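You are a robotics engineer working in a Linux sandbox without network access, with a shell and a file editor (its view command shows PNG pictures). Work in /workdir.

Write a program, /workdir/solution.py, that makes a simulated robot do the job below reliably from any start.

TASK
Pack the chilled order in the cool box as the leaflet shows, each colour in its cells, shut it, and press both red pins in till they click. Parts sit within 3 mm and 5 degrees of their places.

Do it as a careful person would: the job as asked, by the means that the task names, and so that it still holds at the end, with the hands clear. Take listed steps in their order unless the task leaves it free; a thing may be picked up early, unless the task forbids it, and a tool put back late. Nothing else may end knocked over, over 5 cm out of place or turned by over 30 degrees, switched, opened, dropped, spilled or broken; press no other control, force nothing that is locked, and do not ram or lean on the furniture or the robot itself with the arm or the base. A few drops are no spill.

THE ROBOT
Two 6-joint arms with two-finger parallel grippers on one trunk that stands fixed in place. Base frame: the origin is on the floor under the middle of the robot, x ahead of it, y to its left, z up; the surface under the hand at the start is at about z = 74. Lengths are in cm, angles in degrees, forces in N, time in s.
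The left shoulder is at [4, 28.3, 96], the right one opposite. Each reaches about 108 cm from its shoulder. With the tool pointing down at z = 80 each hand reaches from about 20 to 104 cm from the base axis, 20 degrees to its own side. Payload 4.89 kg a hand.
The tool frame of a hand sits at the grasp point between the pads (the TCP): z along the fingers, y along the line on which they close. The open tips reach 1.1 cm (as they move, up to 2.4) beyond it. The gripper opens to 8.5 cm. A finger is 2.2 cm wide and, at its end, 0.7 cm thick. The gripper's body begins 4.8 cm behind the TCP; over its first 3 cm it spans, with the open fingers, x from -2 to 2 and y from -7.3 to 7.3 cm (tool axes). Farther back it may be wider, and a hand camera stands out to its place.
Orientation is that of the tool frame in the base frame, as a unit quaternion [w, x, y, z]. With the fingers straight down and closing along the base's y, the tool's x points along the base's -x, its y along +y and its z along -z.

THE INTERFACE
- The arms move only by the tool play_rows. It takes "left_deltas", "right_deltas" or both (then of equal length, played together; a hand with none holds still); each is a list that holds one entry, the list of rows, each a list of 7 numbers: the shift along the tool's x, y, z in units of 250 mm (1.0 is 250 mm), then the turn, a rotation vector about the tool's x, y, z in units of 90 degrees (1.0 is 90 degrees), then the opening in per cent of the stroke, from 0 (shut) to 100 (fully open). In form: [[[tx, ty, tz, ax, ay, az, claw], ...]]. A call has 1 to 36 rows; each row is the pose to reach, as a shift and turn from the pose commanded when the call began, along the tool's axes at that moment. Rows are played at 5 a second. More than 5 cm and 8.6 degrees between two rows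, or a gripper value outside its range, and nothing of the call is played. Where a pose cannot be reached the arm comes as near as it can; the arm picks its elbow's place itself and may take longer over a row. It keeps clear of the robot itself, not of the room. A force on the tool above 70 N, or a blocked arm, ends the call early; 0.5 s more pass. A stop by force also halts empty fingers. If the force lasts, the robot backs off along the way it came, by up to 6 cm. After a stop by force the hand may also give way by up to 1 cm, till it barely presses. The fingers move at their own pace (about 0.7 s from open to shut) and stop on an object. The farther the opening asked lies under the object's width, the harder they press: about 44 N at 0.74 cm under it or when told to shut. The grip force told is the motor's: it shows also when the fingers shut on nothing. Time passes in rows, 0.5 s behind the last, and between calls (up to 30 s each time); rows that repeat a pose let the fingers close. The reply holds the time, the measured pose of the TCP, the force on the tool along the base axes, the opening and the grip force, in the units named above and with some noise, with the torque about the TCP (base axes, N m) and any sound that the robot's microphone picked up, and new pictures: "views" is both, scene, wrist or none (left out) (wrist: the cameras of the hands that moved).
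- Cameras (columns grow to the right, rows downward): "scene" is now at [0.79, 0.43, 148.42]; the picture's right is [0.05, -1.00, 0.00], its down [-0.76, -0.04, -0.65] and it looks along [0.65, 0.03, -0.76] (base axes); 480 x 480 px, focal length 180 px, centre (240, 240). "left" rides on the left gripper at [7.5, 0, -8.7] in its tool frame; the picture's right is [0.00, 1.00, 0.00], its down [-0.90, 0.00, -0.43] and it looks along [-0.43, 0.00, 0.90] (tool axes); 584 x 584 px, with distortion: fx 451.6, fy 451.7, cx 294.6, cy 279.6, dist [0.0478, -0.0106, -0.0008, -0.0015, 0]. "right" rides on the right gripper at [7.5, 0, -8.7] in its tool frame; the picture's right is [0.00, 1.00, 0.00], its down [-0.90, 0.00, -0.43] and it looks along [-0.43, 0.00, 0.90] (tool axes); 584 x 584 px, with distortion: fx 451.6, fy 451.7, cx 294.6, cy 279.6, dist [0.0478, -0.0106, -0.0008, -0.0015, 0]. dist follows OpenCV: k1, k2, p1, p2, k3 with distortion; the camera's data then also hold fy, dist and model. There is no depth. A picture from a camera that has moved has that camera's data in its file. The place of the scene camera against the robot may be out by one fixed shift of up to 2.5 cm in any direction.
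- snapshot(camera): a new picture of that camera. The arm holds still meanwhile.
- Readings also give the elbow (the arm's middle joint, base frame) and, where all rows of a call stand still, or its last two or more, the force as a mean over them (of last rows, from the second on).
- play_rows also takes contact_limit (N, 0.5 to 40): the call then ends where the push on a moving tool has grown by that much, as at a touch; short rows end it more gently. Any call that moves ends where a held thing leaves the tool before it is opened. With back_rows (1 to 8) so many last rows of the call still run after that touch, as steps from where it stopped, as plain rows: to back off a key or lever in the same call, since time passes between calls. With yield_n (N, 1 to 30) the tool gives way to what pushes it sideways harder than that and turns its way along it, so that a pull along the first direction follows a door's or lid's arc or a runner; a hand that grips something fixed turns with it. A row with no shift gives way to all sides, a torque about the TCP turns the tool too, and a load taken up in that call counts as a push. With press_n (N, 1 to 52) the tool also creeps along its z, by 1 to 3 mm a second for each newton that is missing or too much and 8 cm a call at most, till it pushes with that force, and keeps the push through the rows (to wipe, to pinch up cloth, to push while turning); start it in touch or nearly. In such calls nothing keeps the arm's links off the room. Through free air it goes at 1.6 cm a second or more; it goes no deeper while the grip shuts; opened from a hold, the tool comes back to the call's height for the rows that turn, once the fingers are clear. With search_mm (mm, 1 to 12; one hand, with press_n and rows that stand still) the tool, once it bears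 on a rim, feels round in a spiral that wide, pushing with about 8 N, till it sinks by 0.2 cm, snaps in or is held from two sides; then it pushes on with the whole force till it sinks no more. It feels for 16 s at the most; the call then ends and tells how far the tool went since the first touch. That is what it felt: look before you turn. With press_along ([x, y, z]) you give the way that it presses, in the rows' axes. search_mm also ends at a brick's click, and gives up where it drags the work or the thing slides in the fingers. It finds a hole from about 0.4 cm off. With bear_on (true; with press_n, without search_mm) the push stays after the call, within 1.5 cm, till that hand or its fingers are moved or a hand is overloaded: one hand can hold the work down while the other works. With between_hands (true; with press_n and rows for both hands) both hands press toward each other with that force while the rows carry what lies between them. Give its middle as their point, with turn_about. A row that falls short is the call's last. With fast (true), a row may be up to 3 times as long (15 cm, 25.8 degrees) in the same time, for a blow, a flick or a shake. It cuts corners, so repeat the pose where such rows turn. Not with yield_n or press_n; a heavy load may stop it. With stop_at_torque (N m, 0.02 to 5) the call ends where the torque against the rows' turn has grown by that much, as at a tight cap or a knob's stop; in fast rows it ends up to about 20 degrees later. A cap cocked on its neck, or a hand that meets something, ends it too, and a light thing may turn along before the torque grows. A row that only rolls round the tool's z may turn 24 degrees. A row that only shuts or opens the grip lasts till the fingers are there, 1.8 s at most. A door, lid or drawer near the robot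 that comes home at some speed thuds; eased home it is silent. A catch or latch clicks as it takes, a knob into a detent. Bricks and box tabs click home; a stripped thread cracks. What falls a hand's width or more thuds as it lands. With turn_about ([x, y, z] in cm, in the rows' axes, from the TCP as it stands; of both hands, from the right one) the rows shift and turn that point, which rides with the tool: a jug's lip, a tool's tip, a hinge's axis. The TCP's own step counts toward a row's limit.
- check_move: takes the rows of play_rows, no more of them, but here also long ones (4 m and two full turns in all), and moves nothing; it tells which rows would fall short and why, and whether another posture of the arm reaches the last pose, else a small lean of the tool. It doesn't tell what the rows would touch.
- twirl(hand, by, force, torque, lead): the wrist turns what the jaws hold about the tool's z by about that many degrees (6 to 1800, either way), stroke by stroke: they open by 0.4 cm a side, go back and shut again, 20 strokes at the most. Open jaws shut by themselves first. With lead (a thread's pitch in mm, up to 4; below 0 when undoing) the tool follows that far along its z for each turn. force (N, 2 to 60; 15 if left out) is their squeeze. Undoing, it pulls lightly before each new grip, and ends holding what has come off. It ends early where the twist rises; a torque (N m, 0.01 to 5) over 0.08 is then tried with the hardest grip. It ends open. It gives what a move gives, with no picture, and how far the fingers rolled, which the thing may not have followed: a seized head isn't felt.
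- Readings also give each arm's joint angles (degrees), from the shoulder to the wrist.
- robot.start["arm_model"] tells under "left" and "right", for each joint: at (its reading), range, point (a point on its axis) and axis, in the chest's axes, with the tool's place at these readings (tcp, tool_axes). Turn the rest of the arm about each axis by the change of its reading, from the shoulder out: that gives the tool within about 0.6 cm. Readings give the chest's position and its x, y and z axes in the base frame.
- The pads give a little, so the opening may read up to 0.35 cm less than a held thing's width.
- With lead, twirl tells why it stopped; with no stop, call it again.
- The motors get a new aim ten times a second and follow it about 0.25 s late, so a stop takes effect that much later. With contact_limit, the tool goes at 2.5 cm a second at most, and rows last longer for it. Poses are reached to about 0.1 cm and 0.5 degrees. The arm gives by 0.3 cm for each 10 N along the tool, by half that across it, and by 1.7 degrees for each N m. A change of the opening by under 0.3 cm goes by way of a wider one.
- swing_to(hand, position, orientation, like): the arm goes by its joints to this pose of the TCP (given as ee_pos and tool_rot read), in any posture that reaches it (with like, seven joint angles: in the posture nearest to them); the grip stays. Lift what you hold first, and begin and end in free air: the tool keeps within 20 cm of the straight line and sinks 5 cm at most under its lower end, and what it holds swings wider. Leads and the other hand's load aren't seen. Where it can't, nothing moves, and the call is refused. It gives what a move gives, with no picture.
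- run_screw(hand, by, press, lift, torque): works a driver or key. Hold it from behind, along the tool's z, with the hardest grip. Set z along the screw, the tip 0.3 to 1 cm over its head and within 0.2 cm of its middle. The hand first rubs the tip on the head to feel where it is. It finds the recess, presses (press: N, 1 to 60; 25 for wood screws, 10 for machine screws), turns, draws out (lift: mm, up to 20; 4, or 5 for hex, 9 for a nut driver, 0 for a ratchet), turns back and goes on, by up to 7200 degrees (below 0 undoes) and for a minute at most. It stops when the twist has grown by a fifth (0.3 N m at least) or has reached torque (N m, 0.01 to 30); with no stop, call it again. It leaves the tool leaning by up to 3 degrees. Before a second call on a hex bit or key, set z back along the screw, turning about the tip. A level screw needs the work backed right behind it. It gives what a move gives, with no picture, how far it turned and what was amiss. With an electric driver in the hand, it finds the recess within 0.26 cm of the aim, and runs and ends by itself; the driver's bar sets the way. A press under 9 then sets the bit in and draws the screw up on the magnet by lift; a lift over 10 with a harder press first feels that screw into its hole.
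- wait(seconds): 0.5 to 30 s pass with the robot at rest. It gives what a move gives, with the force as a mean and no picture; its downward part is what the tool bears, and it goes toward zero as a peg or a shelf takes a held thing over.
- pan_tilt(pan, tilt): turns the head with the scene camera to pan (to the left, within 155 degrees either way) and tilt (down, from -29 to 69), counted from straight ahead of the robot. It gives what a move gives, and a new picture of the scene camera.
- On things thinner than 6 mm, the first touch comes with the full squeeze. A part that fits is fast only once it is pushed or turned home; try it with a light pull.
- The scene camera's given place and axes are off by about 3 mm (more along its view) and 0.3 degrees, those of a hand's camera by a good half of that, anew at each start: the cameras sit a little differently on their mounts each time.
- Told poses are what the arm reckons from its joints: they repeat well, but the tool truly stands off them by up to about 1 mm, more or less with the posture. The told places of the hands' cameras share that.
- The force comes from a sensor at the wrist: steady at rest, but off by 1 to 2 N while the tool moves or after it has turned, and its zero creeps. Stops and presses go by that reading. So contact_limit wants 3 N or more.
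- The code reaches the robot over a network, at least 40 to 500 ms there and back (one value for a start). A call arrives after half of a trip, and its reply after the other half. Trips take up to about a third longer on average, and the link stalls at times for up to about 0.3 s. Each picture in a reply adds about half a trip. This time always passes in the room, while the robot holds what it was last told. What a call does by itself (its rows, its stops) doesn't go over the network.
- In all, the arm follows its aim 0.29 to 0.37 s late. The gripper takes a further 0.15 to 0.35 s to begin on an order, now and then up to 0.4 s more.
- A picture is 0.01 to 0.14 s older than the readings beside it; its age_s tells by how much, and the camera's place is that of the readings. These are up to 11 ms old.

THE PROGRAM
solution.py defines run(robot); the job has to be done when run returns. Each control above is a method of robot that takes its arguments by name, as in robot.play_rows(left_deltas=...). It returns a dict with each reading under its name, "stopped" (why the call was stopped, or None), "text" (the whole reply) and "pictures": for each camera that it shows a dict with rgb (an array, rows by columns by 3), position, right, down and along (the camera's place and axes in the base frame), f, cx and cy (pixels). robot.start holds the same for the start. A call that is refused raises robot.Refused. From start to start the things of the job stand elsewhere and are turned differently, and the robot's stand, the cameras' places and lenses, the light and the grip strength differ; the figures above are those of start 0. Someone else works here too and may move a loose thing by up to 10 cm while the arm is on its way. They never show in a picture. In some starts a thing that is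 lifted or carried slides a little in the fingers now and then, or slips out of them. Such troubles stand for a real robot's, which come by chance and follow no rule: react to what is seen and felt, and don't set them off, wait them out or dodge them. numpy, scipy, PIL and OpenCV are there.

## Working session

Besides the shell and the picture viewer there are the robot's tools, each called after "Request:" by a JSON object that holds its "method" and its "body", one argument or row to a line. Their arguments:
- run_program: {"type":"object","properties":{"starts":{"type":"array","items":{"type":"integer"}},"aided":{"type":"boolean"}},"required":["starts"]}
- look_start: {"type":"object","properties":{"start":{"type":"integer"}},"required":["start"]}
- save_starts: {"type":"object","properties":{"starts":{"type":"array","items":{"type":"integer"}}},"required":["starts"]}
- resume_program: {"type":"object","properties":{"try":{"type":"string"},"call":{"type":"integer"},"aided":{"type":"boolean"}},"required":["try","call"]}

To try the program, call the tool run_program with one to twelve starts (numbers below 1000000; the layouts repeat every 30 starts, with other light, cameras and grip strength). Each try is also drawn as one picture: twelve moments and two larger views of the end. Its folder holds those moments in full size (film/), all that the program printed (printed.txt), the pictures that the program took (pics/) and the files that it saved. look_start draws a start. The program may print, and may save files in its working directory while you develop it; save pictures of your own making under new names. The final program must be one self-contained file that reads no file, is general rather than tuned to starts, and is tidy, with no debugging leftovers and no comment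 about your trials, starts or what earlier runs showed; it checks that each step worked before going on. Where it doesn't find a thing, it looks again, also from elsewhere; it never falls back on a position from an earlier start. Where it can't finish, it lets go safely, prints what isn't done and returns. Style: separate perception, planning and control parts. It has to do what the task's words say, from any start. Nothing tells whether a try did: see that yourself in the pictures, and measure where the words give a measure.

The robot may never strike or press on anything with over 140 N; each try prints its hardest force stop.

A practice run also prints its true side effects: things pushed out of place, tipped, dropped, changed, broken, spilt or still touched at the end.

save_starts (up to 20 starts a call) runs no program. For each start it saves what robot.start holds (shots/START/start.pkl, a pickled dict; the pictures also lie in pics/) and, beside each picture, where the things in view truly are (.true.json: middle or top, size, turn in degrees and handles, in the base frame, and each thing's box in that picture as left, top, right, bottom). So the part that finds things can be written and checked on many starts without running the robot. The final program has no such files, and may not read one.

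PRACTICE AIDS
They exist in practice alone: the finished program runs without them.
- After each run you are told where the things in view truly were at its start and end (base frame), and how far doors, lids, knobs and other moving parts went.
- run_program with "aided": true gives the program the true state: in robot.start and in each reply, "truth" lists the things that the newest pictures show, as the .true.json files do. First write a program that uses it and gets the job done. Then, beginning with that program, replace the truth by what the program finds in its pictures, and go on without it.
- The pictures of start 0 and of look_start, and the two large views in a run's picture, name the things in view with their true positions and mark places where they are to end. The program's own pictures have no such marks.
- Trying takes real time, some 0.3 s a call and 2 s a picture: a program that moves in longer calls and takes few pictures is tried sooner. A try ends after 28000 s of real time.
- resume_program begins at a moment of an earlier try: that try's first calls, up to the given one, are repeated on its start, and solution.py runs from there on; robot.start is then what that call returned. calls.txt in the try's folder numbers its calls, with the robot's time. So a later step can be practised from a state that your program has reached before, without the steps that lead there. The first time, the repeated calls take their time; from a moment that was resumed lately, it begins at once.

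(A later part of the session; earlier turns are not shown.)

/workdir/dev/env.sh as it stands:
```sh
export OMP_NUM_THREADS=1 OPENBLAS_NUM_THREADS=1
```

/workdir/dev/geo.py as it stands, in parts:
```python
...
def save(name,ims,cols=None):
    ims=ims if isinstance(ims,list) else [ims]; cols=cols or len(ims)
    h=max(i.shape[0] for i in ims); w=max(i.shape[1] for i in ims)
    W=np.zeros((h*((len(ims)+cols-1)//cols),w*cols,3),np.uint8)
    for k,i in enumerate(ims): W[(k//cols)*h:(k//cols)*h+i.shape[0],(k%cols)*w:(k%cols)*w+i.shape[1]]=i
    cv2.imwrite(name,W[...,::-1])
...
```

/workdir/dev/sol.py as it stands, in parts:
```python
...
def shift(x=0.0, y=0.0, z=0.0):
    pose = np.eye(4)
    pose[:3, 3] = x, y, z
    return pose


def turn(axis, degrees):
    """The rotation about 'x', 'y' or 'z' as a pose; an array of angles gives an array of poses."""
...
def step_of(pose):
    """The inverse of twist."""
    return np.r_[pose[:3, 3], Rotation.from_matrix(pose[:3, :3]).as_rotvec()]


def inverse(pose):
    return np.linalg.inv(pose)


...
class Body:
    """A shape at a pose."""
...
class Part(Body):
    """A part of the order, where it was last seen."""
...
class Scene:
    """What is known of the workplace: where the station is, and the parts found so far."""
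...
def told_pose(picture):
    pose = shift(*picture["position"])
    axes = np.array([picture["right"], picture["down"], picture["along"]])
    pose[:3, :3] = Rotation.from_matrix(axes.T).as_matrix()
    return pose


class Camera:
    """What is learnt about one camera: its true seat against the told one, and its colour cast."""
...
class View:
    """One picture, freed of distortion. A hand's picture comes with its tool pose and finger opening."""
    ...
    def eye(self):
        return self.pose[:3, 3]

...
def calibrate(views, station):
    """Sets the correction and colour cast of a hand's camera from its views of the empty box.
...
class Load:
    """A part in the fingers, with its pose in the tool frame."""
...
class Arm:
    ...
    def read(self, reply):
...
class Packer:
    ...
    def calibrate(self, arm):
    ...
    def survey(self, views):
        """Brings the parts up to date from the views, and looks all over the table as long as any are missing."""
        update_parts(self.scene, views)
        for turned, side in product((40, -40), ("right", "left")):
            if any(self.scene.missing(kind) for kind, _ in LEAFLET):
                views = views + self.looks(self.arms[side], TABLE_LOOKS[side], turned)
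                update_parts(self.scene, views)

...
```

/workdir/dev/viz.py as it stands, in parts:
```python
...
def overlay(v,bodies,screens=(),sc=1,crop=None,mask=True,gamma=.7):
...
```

```bash
cd /workdir && tail -50 runs/008_start4/log.txt | cut -c1-230
```

```text
[211 670]    . r 4 {'contact_limit': 8.0} [65.31 -2.25 86.48] F [0.2 0.1 0.5] M [ 0.04 -0.04 -0.01] w 2.4 23.4 stopped in row 4 (right hand): TOUCH
[212 672]    . r 4 {'contact_limit': 9.5} [65.31 -2.31 86.47] F [0.3 0.7 0.3] M [-0.04 -0.03  0.01] w 2.4 22.3 stopped in row 4 (right hand): TOUCH
[213 673]    . r 4 {'contact_limit': 11.0} [65.32 -2.36 86.45] F [-1.4 -0.3 10.5] M [-0.07  0.11 -0.01] w 2.4 22.3 
[215 678] pick carrot juice right at[ 14.2  -40.44  78.33] tilt0 grip0 slant0/0 -> 1 [ 4.2 -4.2 76.7]
[216 682]    measure_part q0.89 d(-0.04 0.05 0.01|0.0 0.2 -0.6)
[217 684]    measure_part q0.89 d(-0.01 -0.01 0.01|-0.0 0.1 -0.3)
[218 686]    . r 8 {'contact_limit': 5.0} [ 83.43 -38.39  83.56] F [-0.7 -0.3  0.3] M [ 0.06 -0.09  0.  ] w 3.67 0.0 
[220 692] place w2.40
[221 695]    measure_load q0.85 d(0.03 -0.03 -0.02|-0.0 0.1 0.0)
[221 695]    measure_box q0.90 d(0.03 0.02 0.01|0.0 0.0 -0.0)
[222 697] lower to [73.57 -2.23 86.26] from [73.53 -2.22 92.77] F [-1.2  2.4  0.1]
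[223 703]    . r 29 {'contact_limit': 5.0} [73.6  -2.21 86.35] F [0.1 0.2 0.6] M [-0.04 -0.03  0.  ] w 2.4 22.8 stopped in row 29 (right hand): TOUCH
[225 707] pack lid
[225 707] pick lid left at[-5.56 36.88 78.74] tilt0 grip0 slant0/0 -> 0 [ 0.   -0.   82.65]
[227 714]    measure_part q0.95 d(0.01 0.03 -0.04|-0.1 -0.1 0.0)
[228 716]    measure_part q0.94 d(-0.01 0.00 0.01|-0.0 -0.0 0.0)
[229 719]    . l 8 {'contact_limit': 5.0} [63.68 38.86 83.04] F [-0.2  0.  -0.4] M [-0.01 -0.04  0.01] w 3.72 0.0 
[231 724] place w2.40
[232 727]    measure_load q0.67 d(-0.08 -0.07 -0.01|0.2 0.5 -0.1)
[232 727]    measure_box q0.00 d(0.00 -0.00 0.00|0.0 0.0 0.0)
[233 729] lower to [69.21  2.03 90.49] from [69.2   2.07 95.14] F [ 1.2 -1.4  0.6]
[234 734]    . l 21 {'contact_limit': 5.0} [69.21  2.   90.63] F [-0.5 -0.2  0.4] M [ 0.08 -0.08  0.01] w 2.4 22.7 stopped in row 21 (left hand): TOUCH
[236 737] pack pin
[236 737] pick pin right at[  1.86 -22.9   77.18] tilt0 grip1 slant0/0 -> 1 [ 0.  13.8 81.4]
[238 747]    measure_part q0.97 d(0.02 -0.00 -0.01|0.0 0.0 -0.3)
[239 749]    measure_part q0.98 d(-0.00 0.00 -0.02|0.1 0.1 -0.8)
[240 752]    . r 8 {'contact_limit': 5.0} [ 71.19 -20.97  80.9 ] F [ 0.2 -0.1  0. ] M [0.01 0.03 0.02] w 3.31 0.0 
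[242 756] place w1.92
[243 760]    measure_load q0.65 d(0.11 -0.00 0.13|-0.0 -0.0 -0.0)
[243 760]    measure_box q0.00 d(-0.00 0.00 0.00|0.0 0.0 0.0)
[244 762] lower to [69.36 15.83 87.17] from [69.29 15.86 91.22] F [-1.5  4.2  1. ]
[245 766]    . r 19 {'contact_limit': 5.0} [69.38 15.8  88.16] F [-0.4  0.4 -1.1] M [-0.04 -0.07  0.01] w 1.92 22.7 stopped in row 16 (right hand): TOUCH
[246 767]    . r 7 {'contact_limit': 6.5} [69.38 15.82 88.09] F [-0.3  0.4 -1.1] M [-0.01 -0.02 -0.02] w 1.92 22.7 stopped in row 5 (right hand): TOUCH
[247 769]    . r 7 {'contact_limit': 8.0} [69.38 15.78 88.05] F [ 0.7  0.2 -0.7] M [0.01 0.06 0.01] w 1.92 22.8 stopped in row 5 (right hand): TOUCH
[248 771]    . r 6 {'contact_limit': 9.5} [69.4  15.76 87.94] F [-0.4  1.4 -2.7] M [ 0.21 -0.13  0.02] w 1.92 23.2 stopped in row 5 (right hand): TOUCH
[249 773]    . r 6 {'contact_limit': 11.0} [69.45 15.73 87.5 ] F [-3.3  2.6  8.5] M [-0.04  0.2   0.  ] w 1.92 23.0 
[251 777] pick pin left at[-28.88   0.3   75.96] tilt0 grip1 slant0/0 -> 0 [  0.  -13.8  81.4]
[253 786]    measure_part q0.98 d(-0.06 0.01 -0.02|-0.0 -0.1 -0.0)
[254 788]    measure_part q0.94 d(0.01 -0.01 -0.02|0.1 -0.1 1.2)
[255 791]    . l 8 {'contact_limit': 5.0} [40.32  2.26 79.6 ] F [-0.5  0.2  0. ] M [-0.05 -0.08  0.  ] w 3.31 0.1 
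[257 796] place w1.92
[258 800]    measure_load q0.97 d(-0.05 -0.03 -0.02|0.0 0.4 0.0)
[258 800]    measure_box q1.00 d(-0.01 -0.00 0.00|0.0 0.0 -0.0)
[259 802] lower to [ 69.18 -11.8   87.05] from [ 69.17 -11.86  91.13] F [ 1.  -0.4  1.1]
[260 805]    . l 19 {'contact_limit': 5.0} [ 69.22 -11.83  88.08] F [ 0.4 -0.7 -1.2] M [ 0.04 -0.02 -0.01] w 1.92 22.7 stopped in row 16 (left hand): TOUCH
[261 807]    . l 7 {'contact_limit': 6.5} [ 69.22 -11.83  88.03] F [ 0.4  0.1 -0.9] M [-0.09  0.04  0.02] w 1.92 22.3 stopped in row 5 (left hand): TOUCH
[262 809]    . l 7 {'contact_limit': 8.0} [ 69.21 -11.79  87.98] F [ 0.5 -0.1 -0.2] M [-0.05  0.01 -0.01] w 1.92 22.6 stopped in row 5 (left hand): TOUCH
[263 811]    . l 7 {'contact_limit': 9.5} [ 69.25 -11.78  87.86] F [-0.1 -1.3 -1.8] M [ 0.18 -0.12  0.01] w 1.92 22.5 stopped in row 6 (left hand): TOUCH
[264 813]    . l 6 {'contact_limit': 11.0} [ 69.18 -11.8   87.32] F [ 2.3 -0.5  8.5] M [-0.08  0.1  -0.02] w 1.92 22.6 
[267 822] END
```

```bash
cd /workdir && sed -n 120,190p runs/008_start4/log.txt | grep -v "measure_box\|w 3.[67]" | cut -c1-190 | head -48; echo ======; tail -32 runs/008_start0/log.txt | cut -c1-200
```

```text
[152 471] place w2.40
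[153 474]    measure_load q0.78 d(0.01 -0.02 -0.08|-0.0 0.3 0.0)
[154 476] lower to [69.31  6.14 86.19] from [69.39  6.11 92.74] F [-0.5  1.  -0.9]
[155 482]    . r 29 {'contact_limit': 5.0} [69.26  6.16 86.31] F [ 0.2 -0.1  0.6] M [0.06 0.   0.03] w 2.4 23.2 stopped in row 29 (right hand): TOUCH
[157 486] pick beet juice right at[-29.8  -32.3   75.75] tilt90 grip0 slant7/8 -> None [-30.12  -6.46  75.71]
[158 494]    measure_part q0.88 d(-0.02 0.01 0.00|0.0 -0.3 -0.1)
[159 497]    measure_part q0.86 d(-0.01 -0.00 0.00|-0.0 -0.4 -0.2)
[162 504] place w2.35
[163 508]    measure_load q0.85 d(0.07 -0.04 0.04|-0.0 0.9 0.1)
[164 510] lower to [ 39.11 -12.27  77.34] from [ 39.13 -12.34  80.35] F [-1.5  5.4  0.5]
[165 514]    . r 15 {'contact_limit': 5.0} [ 39.14 -12.24  77.35] F [-0.1  0.1 -0.2] M [-0.05 -0.03  0.01] w 2.35 22.7 stopped in row 15 (right hand): TOUCH
[167 519] pick beet juice right at[-30.12 -10.86  75.71] tilt90 grip0 slant60/30 -> 1 [ 0.  -4.2 76.7]
[168 528]    measure_part q0.88 d(-0.67 0.19 0.05|0.1 0.0 1.4)
[168 528] TROUBLE pick the beet juice has moved
[168 528] recover 
[171 539] update 3 views 0.1s missing [] gone [] new []
[171 539] pick beet juice right at[-30.79 -10.68  75.75] tilt90 grip0 slant60/30 -> 1 [ 0.  -4.2 76.7]
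[172 547]    measure_part q0.92 d(-0.06 -0.02 0.02|0.1 0.0 0.1)
[173 550]    measure_part q0.86 d(0.02 -0.01 0.07|0.1 0.0 -0.2)
[176 558] place w2.40
[177 564]    measure_load q0.75 d(-0.12 -0.11 0.07|0.3 0.3 -0.2)
[178 565] lower to [68.58 -2.64 86.12] from [68.54 -2.71 92.61] F [ 1.  10.9 -0.5]
[179 572]    . r 29 {'contact_limit': 5.0} [68.57 -2.58 86.14] F [0.2 0.1 0.4] M [ 0.05  0.01 -0.02] w 2.4 23.1 stopped in row 29 (right hand): TOUCH
[181 576] pack carrot juice
[181 576] pick carrot juice right at[  8.28 -46.    78.38] tilt0 grip0 slant0/0 -> 2 [-4.2  4.2 76.7]
[182 583]    measure_part q0.82 d(-0.07 0.01 0.02|0.0 0.1 0.0)
[183 584]    measure_part q0.85 d(-0.00 0.00 0.03|-0.0 -0.0 -0.4)
[186 592] place w2.40
[187 596]    measure_load q0.79 d(0.05 -0.06 -0.01|0.1 0.1 -0.0)
[188 598] lower to [65.14  6.15 86.27] from [65.18  6.17 92.74] F [-1.1  3.  -0.1]
[189 605]    . r 29 {'contact_limit': 5.0} [65.14  6.17 86.42] F [ 0.6 -0.3  0.4] M [0.05 0.02 0.01] w 2.4 22.8 stopped in row 29 (right hand): TOUCH
[191 609] pick carrot juice right at[ -6.11 -39.53  79.53] tilt0 grip0 slant0/0 -> 0 [ 4.2  4.2 76.7]
[192 614]    measure_part q0.82 d(-0.07 0.03 0.05|0.1 0.2 0.2)
[193 616]    measure_part q0.88 d(-0.01 0.01 0.06|-0.0 -0.0 0.0)
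[196 623] place w2.40
[197 627]    measure_load q0.83 d(-0.00 -0.02 -0.06|-0.1 0.2 -0.0)
[198 629] lower to [73.52  6.14 86.23] from [73.48  6.13 92.78] F [-0.9  2.7 -0.2]
[199 635]    . r 29 {'contact_limit': 5.0} [73.55  6.2  86.36] F [ 0.4  0.1 -0.4] M [0.04 0.01 0.  ] w 2.4 23.0 stopped in row 29 (right hand): TOUCH
[201 640] pick carrot juice right at[-22.67 -40.3   79.52] tilt1 grip0 slant1/0 -> 3 [-4.2 -4.2 76.7]
[202 645]    measure_part q0.83 d(-0.08 -0.01 0.09|-0.2 0.6 0.4)
[203 647]    measure_part q0.86 d(-0.04 0.02 0.09|-0.1 0.1 0.3)
[206 654] place w2.40
[207 658]    measure_load q0.73 d(0.13 -0.02 -0.00|0.0 0.2 -0.0)
[208 660] lower to [65.24 -2.23 86.27] from [65.26 -2.29 92.79] F [-1.4  3.5 -0.3]
[209 666]    . r 29 {'contact_limit': 5.0} [65.26 -2.15 86.5 ] F [0.4 0.2 0.4] M [ 0.01 -0.02  0.01] w 2.4 23.3 stopped in row 29 (right hand): TOUCH
[210 668]    . r 4 {'contact_limit': 6.5} [65.3  -2.23 86.49] F [0.6 0.7 0.6] M [-0.02  0.03 -0.01] w 2.4 23.4 stopped in row 4 (right hand): TOUCH
[211 670]    . r 4 {'contact_limit': 8.0} [65.31 -2.25 86.48] F [0.2 0.1 0.5] M [ 0.04 -0.04 -0.01] w 2.4 23.4 stopped in row 4 (right hand): TOUCH
[212 672]    . r 4 {'contact_limit': 9.5} [65.31 -2.31 86.47] F [0.3 0.7 0.3] M [-0.04 -0.03  0.01] w 2.4 22.3 stopped in row 4 (right hand): TOUCH
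======
[170 534]    . r 29 {'contact_limit': 5.0} [70.01 12.12 86.33] F [-0.1  0.   0.3] M [ 0.   -0.02  0.01] w 2.41 43.4 stopped in row 29 (right hand): TOUCH
[171 536]    . r 4 {'contact_limit': 6.5} [70.01 12.12 86.33] F [ 0.2 -0.2  0.5] M [ 0.06 -0.02 -0.01] w 2.41 44.3 stopped in row 4 (right hand): TOUCH
[172 538]    . r 4 {'contact_limit': 8.0} [70.02 12.13 86.33] F [ 0.2 -0.1  0.7] M [0.02 0.02 0.  ] w 2.41 43.3 stopped in row 4 (right hand): TOUCH
[173 539]    . r 4 {'contact_limit': 9.5} [70.04 12.14 86.31] F [-0.8 -0.7  9.5] M [-0.04  0.12  0.  ] w 2.41 44.2 
[175 544] pick kale juice right at[ -7.16 -38.1   79.59] tilt0 grip0 slant7/8 -> 0 [ 4.2  0.  76.7]
[176 548]    measure_part q0.95 d(-0.03 -0.02 0.05|0.1 0.1 0.6)
[177 549]    measure_part q0.94 d(-0.02 0.01 0.04|0.0 -0.1 0.4)
[178 552]    . r 8 {'contact_limit': 5.0} [ 66.86 -26.01  84.75] F [0.4 0.1 0.2] M [-0.02  0.06  0.01] w 3.63 0.0 
[180 557] place w2.41
[181 560]    measure_load q0.86 d(0.20 0.03 0.15|-0.1 -1.0 0.0)
[181 560]    measure_box q0.88 d(0.04 0.03 -0.01|0.0 0.0 -0.1)
[182 562] lower to [78.49 12.14 86.28] from [78.5  12.11 92.74] F [-1.1 -0.7  0. ]
[183 568]    . r 29 {'contact_limit': 5.0} [78.49 12.11 86.77] F [-0.6  0.2  0.2] M [-0.02  0.02 -0.02] w 2.38 43.9 stopped in row 28 (right hand): TOUCH
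[184 569]    . r 5 {'contact_limit': 6.5} [78.48 12.11 86.77] F [-0.1  0.3  0.9] M [ 0.01  0.   -0.01] w 2.38 44.0 stopped in row 5 (right hand): TOUCH
[185 571]    . r 5 {'contact_limit': 8.0} [78.49 12.12 86.77] F [0.  0.3 0.5] M [ 0.01  0.   -0.01] w 2.38 43.4 stopped in row 5 (right hand): TOUCH
[186 573]    . r 5 {'contact_limit': 9.5} [78.5  12.13 86.77] F [ 0.3 -0.1  1.1] M [0.07 0.03 0.02] w 2.38 43.2 stopped in row 5 (right hand): TOUCH
[187 575]    . r 5 {'contact_limit': 11.0} [78.52 12.21 86.77] F [-0.5 -0.1  0.9] M [ 0.02 -0.01  0.  ] w 2.38 43.8 stopped in row 5 (right hand): TOUCH
[188 577]    . r 5 {'contact_limit': 12.5} [78.53 12.22 86.77] F [-1.1 -0.2  1.1] M [ 0.06 -0.02  0.  ] w 2.38 43.8 stopped in row 5 (right hand): TOUCH
[188 577] TROUBLE place the kale juice did not go down into its place
[188 577] recover 
[189 580] place w2.38
[190 583]    measure_load q0.90 d(0.06 0.04 0.23|-0.2 -0.1 0.0)
[191 585] lower to [44.24 16.73 83.93] from [44.32 16.76 86.96] F [-1.1 -0.3 -0.1]
[192 589]    . r 15 {'contact_limit': 5.0} [44.2  16.76 84.37] F [0.5 0.1 0.5] M [0.04 0.06 0.02] w 2.38 43.7 stopped in row 14 (right hand): TOUCH
[193 590]    . r 5 {'contact_limit': 6.5} [44.21 16.76 84.36] F [0.4 0.  0.8] M [0.03 0.04 0.  ] w 2.38 43.8 stopped in row 4 (right hand): TOUCH
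[194 592]    . r 5 {'contact_limit': 8.0} [44.21 16.76 84.36] F [0.1 0.  0.8] M [ 0.03  0.03 -0.01] w 2.38 43.8 stopped in row 5 (right hand): TOUCH
[195 594]    . r 5 {'contact_limit': 9.5} [44.29 16.82 84.37] F [-0.7  0.   0.5] M [ 0.04 -0.05  0.  ] w 2.38 43.7 stopped in row 5 (right hand): TOUCH
[196 595]    . r 5 {'contact_limit': 11.0} [44.29 16.83 84.38] F [0.4 0.1 0.3] M [0.05 0.01 0.  ] w 2.38 43.4 stopped in row 5 (right hand): TOUCH
[197 597]    . r 5 {'contact_limit': 12.5} [44.3  16.84 84.37] F [-0.1 -0.4  1.6] M [ 0.09 -0.01 -0.01] w 2.38 43.1 stopped in row 5 (right hand): TOUCH
[197 597] TROUBLE place the kale juice did not go down into its place
[199 605]    . r 18 {} [ 37.08 -28.57 112.21] F [ 1.5  0.8 -0.7] M [-0.07  0.2   0.02] w 8.51 0.2  heard: thud
[199 605] END
```

```bash
cd /workdir && cut -c1-200 runs/008_start2/log.txt | tail -52; echo =====;  tail -12 runs/008_start1/log.txt | cut -c1-200
```

```text
[24 86] update 21 views 8.6s missing [] gone [] new []
[24 86] pack brown strip
[24 86] pick brown strip right at[-18.91   8.45  77.58] tilt0 grip0 slant0/0 -> 1 [-2.1 -0.  76.7]
[25 99]    measure_part q0.97 d(-0.20 0.06 -0.00|0.1 0.2 -0.1)
[26 101]    measure_part q0.80 d(0.02 -0.00 0.00|0.2 0.2 -0.0)
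[27 104]    . r 7 {'contact_limit': 5.0} [50.24  5.68 80.74] F [ 0.5 -0.6 -0.3] M [0.1  0.08 0.01] w 1.61 0.0 
[29 109] place w0.28
[30 111]    measure_load q0.85 d(0.02 0.06 -0.08|0.0 -0.1 0.2)
[30 111]    measure_box q0.92 d(-0.04 0.00 -0.03|0.0 0.0 0.0)
[31 113] lower to [67.11 -2.79 82.3 ] from [67.15 -2.86 88.76] F [-0.1 -0.9  0.3]
[32 120]    . r 29 {'contact_limit': 5.0} [67.1  -2.74 82.35] F [0.1 0.  0.1] M [ 0.02 -0.01 -0.01] w 0.28 32.5 stopped in row 29 (right hand): TOUCH
[34 124] pick brown strip right at[-13.91   8.43  77.61] tilt0 grip0 slant0/0 -> 0 [ 2.1 -0.  76.7]
[35 127]    measure_part q0.94 d(-0.17 0.06 -0.01|0.1 -0.0 -0.1)
[36 129]    measure_part q0.90 d(0.01 -0.08 0.00|-0.0 -0.0 -0.0)
[37 132]    . r 8 {'contact_limit': 5.0} [55.15  5.58 80.8 ] F [ 0.4 -0.4  0.1] M [0.04 0.05 0.02] w 1.61 0.2 
[39 137] place w0.28
[40 140]    measure_load q0.93 d(-0.06 0.06 -0.05|0.0 -0.2 0.2)
[40 140]    measure_box q0.86 d(-0.03 0.04 0.04|0.0 0.0 -0.2)
[41 142] lower to [71.28 -2.85 82.39] from [71.26 -2.85 88.88] F [ 0.4 -0.1  0.3]
[42 149]    . r 29 {'contact_limit': 5.0} [71.29 -2.83 82.38] F [-0.3  1.2  0.5] M [-0.06 -0.1   0.03] w 0.28 32.7 stopped in row 29 (right hand): TOUCH
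[44 153] pack yellow strip
[44 153] pick yellow strip left at[-14.02  -7.98  77.8 ] tilt0 grip0 slant0/0 -> 0 [ 0.   2.1 76.7]
[46 163]    measure_part q0.99 d(0.14 -0.07 -0.00|-0.0 0.1 0.1)
[47 165]    measure_part q0.99 d(0.00 -0.01 0.00|-0.1 0.0 0.0)
[48 168]    . l 8 {'contact_limit': 5.0} [ 55.37 -10.9   80.97] F [0.3 0.2 0.1] M [-0.02  0.03  0.01] w 1.61 0.1 
[50 173] place w0.28
[51 177]    measure_load q0.85 d(-0.11 0.06 -0.08|0.1 -0.2 0.1)
[51 177]    measure_box q0.91 d(-0.06 0.08 -0.01|0.0 0.0 -0.0)
[52 179] lower to [69.18 -0.83 82.27] from [69.15 -0.82 88.76] F [-2.1 -4.  -1.3]
[53 186]    . l 29 {'contact_limit': 5.0} [69.2  -0.85 82.61] F [ 0.  -0.5  1.4] M [ 0.09 -0.07 -0.01] w 0.28 32.6 stopped in row 29 (left hand): TOUCH
[54 187]    . l 4 {'contact_limit': 6.5} [69.19 -0.81 82.6 ] F [0.3 0.1 1.4] M [-0.03 -0.05 -0.01] w 0.28 33.1 stopped in row 4 (left hand): TOUCH
[55 189]    . l 4 {'contact_limit': 8.0} [69.22 -0.77 82.59] F [-0.2 -0.4  1.6] M [-0.01 -0.13  0.  ] w 0.28 32.5 stopped in row 4 (left hand): TOUCH
[56 191]    . l 4 {'contact_limit': 9.5} [69.24 -0.74 82.59] F [ 0.1 -0.5  1.1] M [-0.06 -0.1  -0.01] w 0.28 32.6 stopped in row 4 (left hand): TOUCH
[57 193]    . l 4 {'contact_limit': 11.0} [69.28 -0.72 82.59] F [ 0.1 -2.9  1.2] M [-0.06 -0.03 -0.04] w 0.28 32.8 stopped in row 4 (left hand): TOUCH
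[58 195]    . l 4 {'contact_limit': 12.5} [69.3  -0.72 82.59] F [-0.6 -3.   1.3] M [-0.1  -0.12 -0.08] w 0.28 32.8 stopped in row 4 (left hand): TOUCH
[58 195] TROUBLE place the yellow strip did not go down into its place
[58 195] recover 
[59 198] place w0.28
[60 202]    measure_load q0.93 d(0.06 0.03 0.07|0.0 0.0 0.0)
[61 204] lower to [ 55.17 -10.83  80.88] from [ 55.17 -10.9   83.87] F [1.8 3.5 1.2]
[62 207]    . l 15 {'contact_limit': 5.0} [ 55.19 -10.84  82.2 ] F [0.3 0.4 0.8] M [0.04 0.03 0.  ] w 0.28 32.8 stopped in row 11 (left hand): TOUCH
[63 209]    . l 8 {'contact_limit': 6.5} [ 55.19 -10.85  82.2 ] F [0.1 0.4 0.8] M [ 0.01 -0.01 -0.01] w 0.28 32.6 stopped in row 4 (left hand): TOUCH
[64 211]    . l 8 {'contact_limit': 8.0} [ 55.19 -10.9   82.19] F [0.2 0.2 1. ] M [ 0.06 -0.02 -0.01] w 0.28 33.0 stopped in row 5 (left hand): TOUCH
[65 212]    . l 8 {'contact_limit': 9.5} [ 55.15 -10.91  82.19] F [-0.5  0.   1.5] M [ 0.05 -0.13 -0.02] w 0.28 32.7 stopped in row 5 (left hand): TOUCH
[66 214]    . l 8 {'contact_limit': 11.0} [ 55.18 -10.99  82.16] F [0.3 0.3 0.2] M [ 0.04  0.01 -0.02] w 0.28 32.9 stopped in row 5 (left hand): TOUCH
[67 216]    . l 8 {'contact_limit': 12.5} [ 55.13 -11.08  82.18] F [0.1 0.  1.4] M [ 0.03  0.   -0.01] w 0.28 32.7 stopped in row 6 (left hand): TOUCH
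[67 216] TROUBLE place the yellow strip did not go down into its place
[69 225]    . l 20 {} [ 44.3   43.01 112.21] F [-2.7 -5.1 -1.4] M [ 0.75 -0.38 -0.11] w 8.53 0.1  heard: thud
[69 225] END
=====
[278 908]    measure_part q0.96 d(0.00 0.01 0.01|-0.1 -0.1 0.4)
[279 910]    measure_part q1.00 d(0.01 -0.02 0.05|-0.1 -0.0 0.2)
[280 913]    . r 7 {'contact_limit': 5.0} [ 83.32 -11.1   81.  ] F [ 0.6 -0.4  0.2] M [0.06 0.08 0.01] w 3.32 0.1 
[282 918] place w1.92
[283 921]    measure_load q0.29 d(0.07 0.02 0.11|-0.0 -1.3 0.0)
[283 921] TROUBLE place the pin is not in the fingers as it was
[283 921] recover 
[283 921] place w1.92
[284 923]    measure_load q0.39 d(0.09 0.02 0.09|-0.0 -1.2 0.0)
[284 923] TROUBLE place the pin is not in the fingers as it was
[285 927]    . r 13 {} [ 37.14 -28.5  112.3 ] F [-2.5 -3.  -3.7] M [ 0.39 -0.26 -0.04] w 8.52 0.1  heard: thud
[285 927] END
```

```bash
cd /workdir && . dev/env.sh && cat > dev/rec.py <<'E'
from viz import *; import pickle,json,glob
from PIL import Image
K={k.name:k for k,_ in S.LEAFLET}
class Run:
    def __init__(s,name):
        s.dir=glob.glob(f'/workdir/runs/{name}')[0]; s.recs=pickle.load(open(s.dir+'/recs.pkl','rb'))
        s.views={r['call']:r for r in s.recs if r['tag']=='view'}
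        s.truth={r['call']:r['truth'] for r in s.recs if r['tag']=='truth'}
    def scene(s,call):
        st=s.views[call]['state']; sc=S.Scene(st['station'])
        for n,p,pl in st['parts']:
            q=S.Part(K[n],p); q.place=pl; sc.parts.append(q)
        return sc
    def arm(s,call): r=s.views[call]; return r['state']['arms'][r['side']]
    def load(s,call):
        l=s.arm(call)['load']
        return l and S.Load(K[l[0]],K[l[0]].grips[l[1]],l[2])
    def camera(s,side):
        a=s.views[max(s.views)]['state']['arms'][side]; c=S.Camera(); c.correction=a['correction']; c.cast=a['cast']; return c
    def picture(s,call):
        b=f"{s.dir}/pics/{call:03d}_{s.views[call]['side']}"; p=json.load(open(b+'.json')); p['rgb']=np.array(Image.open(b+'.png').convert('RGB')); return p
    def view(s,call,cam=None):
        r=s.views[call]; return S.View(s.picture(call),cam or s.camera(r['side']),r['tool'],r['opening'])
def grid(ims,cols,name):
    h=max(i.shape[0] for i in ims); w=max(i.shape[1] for i in ims); rows=-(-len(ims)//cols); G=np.zeros((rows*h,cols*w,3),np.uint8)
    for k,i in enumerate(ims): G[k//cols*h:k//cols*h+i.shape[0],k%cols*w:k%cols*w+i.shape[1]]=i
    Image.fromarray(G).save(f'/tmp/{name}.png')
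E
cd dev && python3 - <<'E'
from rec import *
ims=[]
for n,c in (('008_start1',283),('008_start4',243),('008_start4',258),('008_start4',232),('008_start0',181),('008_start2',51)):
    R=Run(n); v=R.view(c); l=R.load(c)
    ims.append(overlay(v,[S.Body(l.kind.shape,v.tool@l.in_hand)],sc=.85))
grid(ims,3,'a')
E
```

```text
Traceback (most recent call last):
  File "<stdin>", line 4, in <module>
  File "/workdir/dev/rec.py", line 23, in view
    r=s.views[call]; return S.View(s.picture(call),cam or s.camera(r['side']),r['tool'],r['opening'])
                                   ~~~~~~~~~^^^^^^
  File "/workdir/dev/rec.py", line 21, in picture
    b=f"{s.dir}/pics/{call:03d}_{s.views[call]['side']}"; p=json.load(open(b+'.json')); p['rgb']=np.array(Image.open(b+'.png').convert('RGB')); return p
                                                                      ~~~~^^^^^^^^^^^
FileNotFoundError: [Errno 2] No such file or directory: '/workdir/runs/008_start1/pics/283_right.json'
```

View /tmp/a.png

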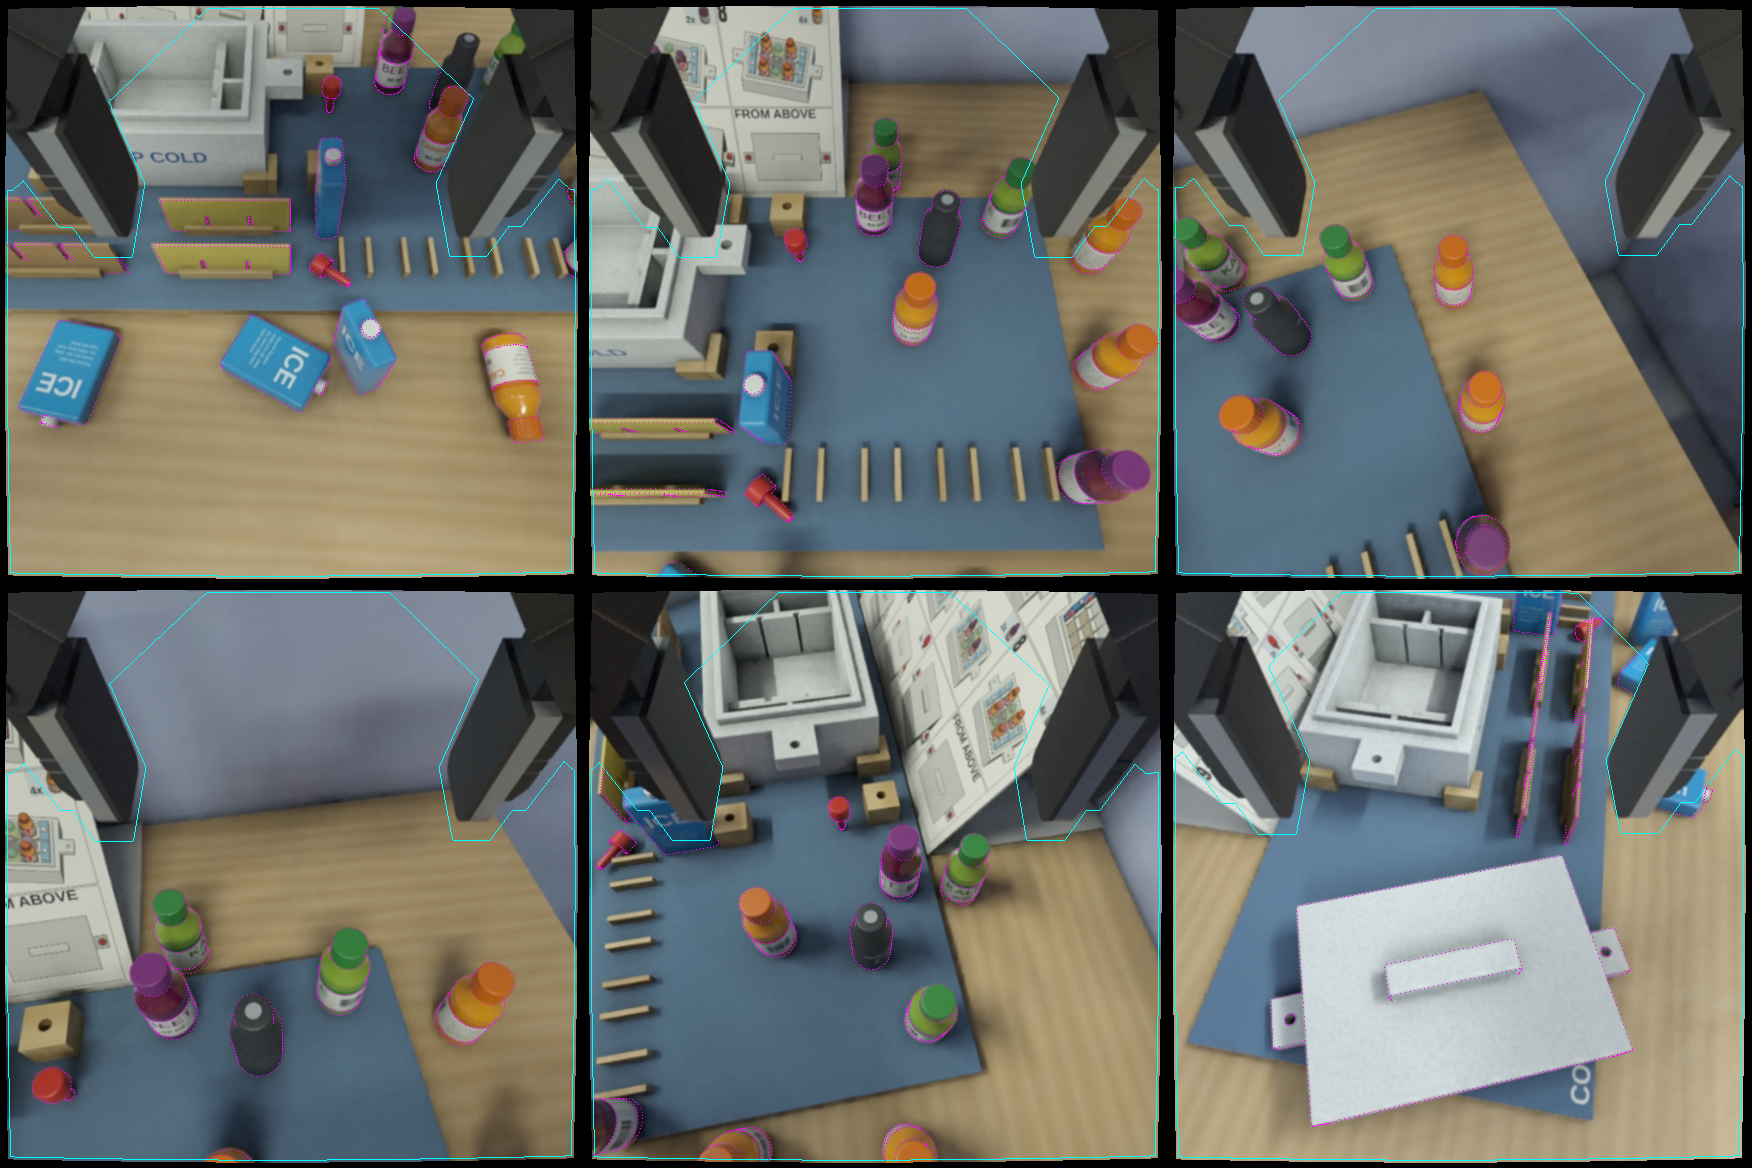

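```bash
cd /workdir && ls runs/008_start1/pics/*.png | xargs -n1 basename | tr '\n' ' '; echo; tail -3 runs/008_start1/calls.txt; ls runs/008_start1
```

```text
000_left.png 000_right.png 000_scene.png 002_left.png 004_left.png 005_left.png 007_left.png 008_left.png 010_left.png 011_left.png 013_left.png 014_left.png 016_left.png 019_right.png 020_right.png 022_right.png 023_right.png 025_right.png 026_right.png 028_right.png 029_right.png 031_right.png 032_right.png 034_right.png 035_right.png 037_right.png 039_right.png 044_right.png 054_right.png 057_left.png 058_left.png 063_left.png 069_left.png 070_left.png 071_left.png 076_left.png 082_left.png 083_left.png 084_left.png 089_left.png 094_left.png 097_right.png 098_right.png 103_right.png 108_right.png 110_left.png 112_left.png 116_left.png 121_left.png 124_right.png 125_right.png 129_right.png 134_right.png 135_right.png 137_right.png 141_right.png 146_right.png 147_right.png 148_right.png 153_right.png 157_right.png 160_left.png 161_left.png 165_left.png 170_left.png 172_right.png 173_right.png 178_right.png 182_right.png 184_left.png 186_left.png 190_left.png 194_left.png 197_right.png 198_right.png 202_right.png 207_right.png 208_right.png 209_right.png 213_right.png 220_right.png 221_right.png 222_right.png 226_right.png 231_right.png 232_right.png 233_right.png 237_right.png 242_right.png 243_right.png 244_right.png 248_right.png 257_right.png 258_right.png 259_right.png 263_right.png 268_right.png 269_right.png 270_right.png 274_right.png 278_right.png 279_right.png 281_right.png 285_right.png 289_right.png 291_left.png 292_left.png 297_left.png 301_left.png 302_left.png 303_left.png 307_left.png 312_left.png 314_right.png 315_right.png 319_right.png 328_right.png 329_right.png 330_right.png 334_right.png 335_right.png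 
283 920.9 s play_rows
284 922.9 s play_rows
285 926.7 s play_rows
calls.txt
film
film.png
log.txt
pics
printed.txt
recs.pkl
solution.py
```

```bash
cd /workdir && . dev/env.sh && python3 - <<'E'
p='dev/rec.py'; s=open(p).read()
s=s.replace("""        s.truth={""","""        files=sorted([f for f in glob.glob(s.dir+'/pics/*.png') if 'scene' not in f and '/000_' not in f],key=lambda f:int(f.split('/')[-1].split('_')[0]))
        P={f:np.array(json.load(open(f[:-3]+'json'))['position']) for f in files}; s.files={}; k=0
        for c,r in s.views.items():
            want=(r['tool']@r['state']['arms'][r['side']]['mount'])[:3,3]
            while np.linalg.norm(P[files[k]]-want)>.3: k+=1
            s.files[c]=files[k][:-4]; k+=1
        s.truth={""").replace("""b=f"{s.dir}/pics/{call:03d}_{s.views[call]['side']}";""","b=s.files[call];")
open(p,'w').write(s)
E
cd dev && rm /tmp/a.png; python3 - <<'E'
from rec import *
ims=[]
for n,c in (('008_start1',283),('008_start4',243),('008_start4',258),('008_start4',232),('008_start0',181),('008_start2',51)):
    R=Run(n); v=R.view(c); l=R.load(c)
    ims.append(overlay(v,[S.Body(l.kind.shape,v.tool@l.in_hand)],sc=.85))
grid(ims,3,'a')
E
```

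```text
Traceback (most recent call last):
  File "<stdin>", line 4, in <module>
  File "/workdir/dev/rec.py", line 12, in __init__
    while np.linalg.norm(P[files[k]]-want)>.3: k+=1
                           ~~~~~^^^
IndexError: list index out of range
```

View /tmp/a.png

```text
The path /tmp/a.png does not exist. Please provide a valid path.
```

```bash
cd /workdir/dev && . ./env.sh && python3 - <<'E'
import pickle,json,glob,numpy as np
d='/workdir/runs/008_start1'
recs=pickle.load(open(d+'/recs.pkl','rb')); V=[r for r in recs if r['tag']=='view']
files=sorted([f for f in glob.glob(d+'/pics/*.png') if 'scene' not in f and '/000_' not in f])
print(len(V),len(files))
for r,f in list(zip(V,files))[:4]+list(zip(V,files))[-3:]:
    print(r['call'],f[-14:],(r['tool']@r['state']['arms'][r['side']]['mount'])[:3,3].round(2),json.load(open(f[:-3]+'json')).get('position'))
E
```

```text
118 118
2 s/002_left.png [ 67.79   7.98 114.36] [67.76, 7.98, 114.37]
3 s/004_left.png [ 70.76   6.9  108.75] [70.74, 6.86, 108.73]
4 s/005_left.png [ 76.42  14.88 108.73] [76.48, 14.96, 108.72]
5 s/007_left.png [ 85.65  12.4  108.68] [85.83, 12.44, 108.69]
279 /330_right.png [ 81.16 -19.44  91.75] [81.34, -19.32, 91.77]
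283 /334_right.png [ 64.14 -14.82 100.13] [64.27, -14.81, 100.14]
284 /335_right.png [ 63.3  -12.61 100.27] [63.4, -12.6, 100.23]
```

```bash
cd /workdir && . dev/env.sh && python3 - <<'E'
p='dev/rec.py'; s=open(p).read()
s=s.replace(">.3: k+=1",">.8: k+=1")
open(p,'w').write(s)
E
cd dev; python3 - <<'E'
from rec import *
for n in ('008_start1','008_start4','008_start2'):
  R=Run(n)
  for side in S.SIDES:
    C=[c for c,r in R.views.items() if r['side']==side]; m=R.arm(C[0])['mount']
    T=np.array([R.views[c]['tool'] for c in C]); P=np.array([S.told_pose(json.load(open(R.files[c]+'.json'))) for c in C])
    D=np.array([S.step_of(S.inverse(m)@S.inverse(t)@p) for t,p in zip(T,P)]); D[:,3:]*=57.3
    print(n,side,len(C),'mount',m[:3,3],'mean',D.mean(0),'sd',D.std(0))
    # regress: told_pos - tool_pos = R a + b
    A=np.concatenate([np.hstack([t[:3,:3],np.eye(3)]) for t in T]); y=(P[:,:3,3]-T[:,:3,3]).ravel()
    x=np.linalg.lstsq(A,y,rcond=None)[0]; print('   a,b',x,'res',(A@x-y).std().round(3), 'corr',S.step_of(R.camera(side).correction)*[1,1,1,57,57,57])
E
```

```text
008_start1 left 42 mount [ 7.38 -0.02 -8.71] mean [ 0.04 -0.06 -0.02  0.02  0.02 -0.03] sd [0.06 0.04 0.03 0.04 0.05 0.06]
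   a,b [ 7.51 -0.   -8.73  0.09 -0.04 -0.03] res 0.017 corr [-0.03  0.13  0.08 -0.01  0.16  0.06]
008_start1 right 76 mount [ 7.48  0.12 -8.95] mean [-0.05  0.04  0.05 -0.02  0.01  0.04] sd [0.06 0.07 0.06 0.05 0.05 0.05]
   a,b [ 7.5  -0.   -8.72  0.06  0.13  0.21] res 0.018 corr [-0.08 -0.17  0.42  0.08  0.04  0.2 ]
008_start4 left 26 mount [ 7.59 -0.02 -8.72] mean [-0.02  0.05  0.04 -0.03  0.06 -0.01] sd [0.03 0.04 0.03 0.04 0.05 0.04]
   a,b [ 7.52 -0.   -7.81 -0.05 -0.04  0.89] res 0.016 corr [ 0.11  0.07 -0.03 -0.06 -0.05 -0.13]
008_start4 right 88 mount [ 7.45 -0.1  -8.85] mean [ 0.03 -0.04 -0.04 -0.01  0.01  0.04] sd [0.04 0.06 0.03 0.05 0.06 0.05]
   a,b [ 7.51 -0.   -8.73  0.05 -0.09  0.14] res 0.017 corr [ 0.11 -0.24  0.18 -0.22  0.09  0.01]
008_start2 left 14 mount [ 7.4   0.04 -8.71] mean [ 0.02 -0.08 -0.03 -0.04  0.01  0.02] sd [0.05 0.07 0.04 0.06 0.05 0.05]
   a,b [  7.51  -0.01 -11.24   0.1    0.06  -2.54] res 0.016 corr [-0.05  0.09 -0.04 -0.27  0.11  0.08]
008_start2 right 20 mount [ 7.57  0.13 -8.94] mean [-0.06  0.09  0.04  0.05  0.08  0.02] sd [0.05 0.09 0.05 0.05 0.07 0.04]
   a,b [ 7.51  0.   -8.48 -0.06  0.12  0.46] res 0.017 corr [-0.06 -0.05  0.51 -0.08  0.11  0.07]
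```

```bash
cd /workdir/dev && . ./env.sh && cat > t_mount.py <<'E'
from viz import *; from data import *
from scipy.spatial.transform import Rotation as Rot
E=[];Q=[]
a=np.radians(25.4)
for n in range(0,20,2):
    st,out,tr,c=survey(n); row=[]
    for side in S.SIDES:
        O=[o for o in out if o['side']==side]
        T=np.array([o['tool'] for o in O]); P=np.array([S.told_pose(o['pic']) for o in O])
        M=S.inverse(T)@P; m=np.eye(4); m[:3,:3]=Rot.from_matrix(M[:,:3,:3]).mean().as_matrix(); m[:3,3]=7.51,0,-8.72
        if n<6: print(n,side,'mount rot',np.degrees(Rot.from_matrix((S.turn('y',-25.4)@S.turn('z',90))[:3,:3].T@m[:3,:3]).as_rotvec()))
        for mode in range(3):
            cam=S.Camera(); W=[S.View(o['pic'],cam,o['tool'],o['width']) for o in O if o['tag']=='box']
            for v in W:
                if mode==1: v.told=v.tool@m
                if mode==2: v.told[:3,3]=(v.tool@m)[:3,3]
            pose,q=S.calibrate(W,S.shift(*c)); s=S.step_of(S.inverse(S.shift(*c))@pose); k=S.step_of(cam.correction)
            row.append(np.r_[s[:3],s[5]*57.3,q,k[:3],k[3:]*57.3])
    E.append(row)
E=np.array(E).reshape(-1,2,3,11)
for mode in range(3):
    e=E[:,:,mode].reshape(-1,11); print(mode,'mean',e.mean(0),'\n    sd',e.std(0),' L-R sd',(E[:,0,mode,:4]-E[:,1,mode,:4]).std(0))
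E
python3 t_mount.py
```

```text
0 left mount rot [-0.09 -0.04  0.01]
0 right mount rot [-0.09 -0.01  0.02]
2 left mount rot [-0.1  -0.07  0.06]
2 right mount rot [-0.06 -0.09  0.03]
4 left mount rot [-0.11 -0.06  0.07]
4 right mount rot [-0.07 -0.06  0.09]
0 mean [-0.02  0.02  0.01 -0.05  0.96 -0.03  0.02  0.08 -0.02  0.04  0.05] 
    sd [0.07 0.07 0.08 0.21 0.02 0.09 0.1  0.18 0.13 0.15 0.15]  L-R sd [0.1  0.11 0.1  0.32]
1 mean [-0.01  0.02  0.01 -0.11  0.96 -0.01  0.06  0.01 -0.02 -0.01  0.1 ] 
    sd [0.04 0.04 0.09 0.23 0.02 0.11 0.1  0.19 0.15 0.17 0.2 ]  L-R sd [0.06 0.04 0.09 0.38]
2 mean [-0.02  0.02  0.01 -0.02  0.96 -0.03  0.06  0.01 -0.    0.04  0.02] 
    sd [0.03 0.04 0.09 0.24 0.02 0.08 0.11 0.2  0.13 0.17 0.21]  L-R sd [0.05 0.05 0.1  0.46]
```

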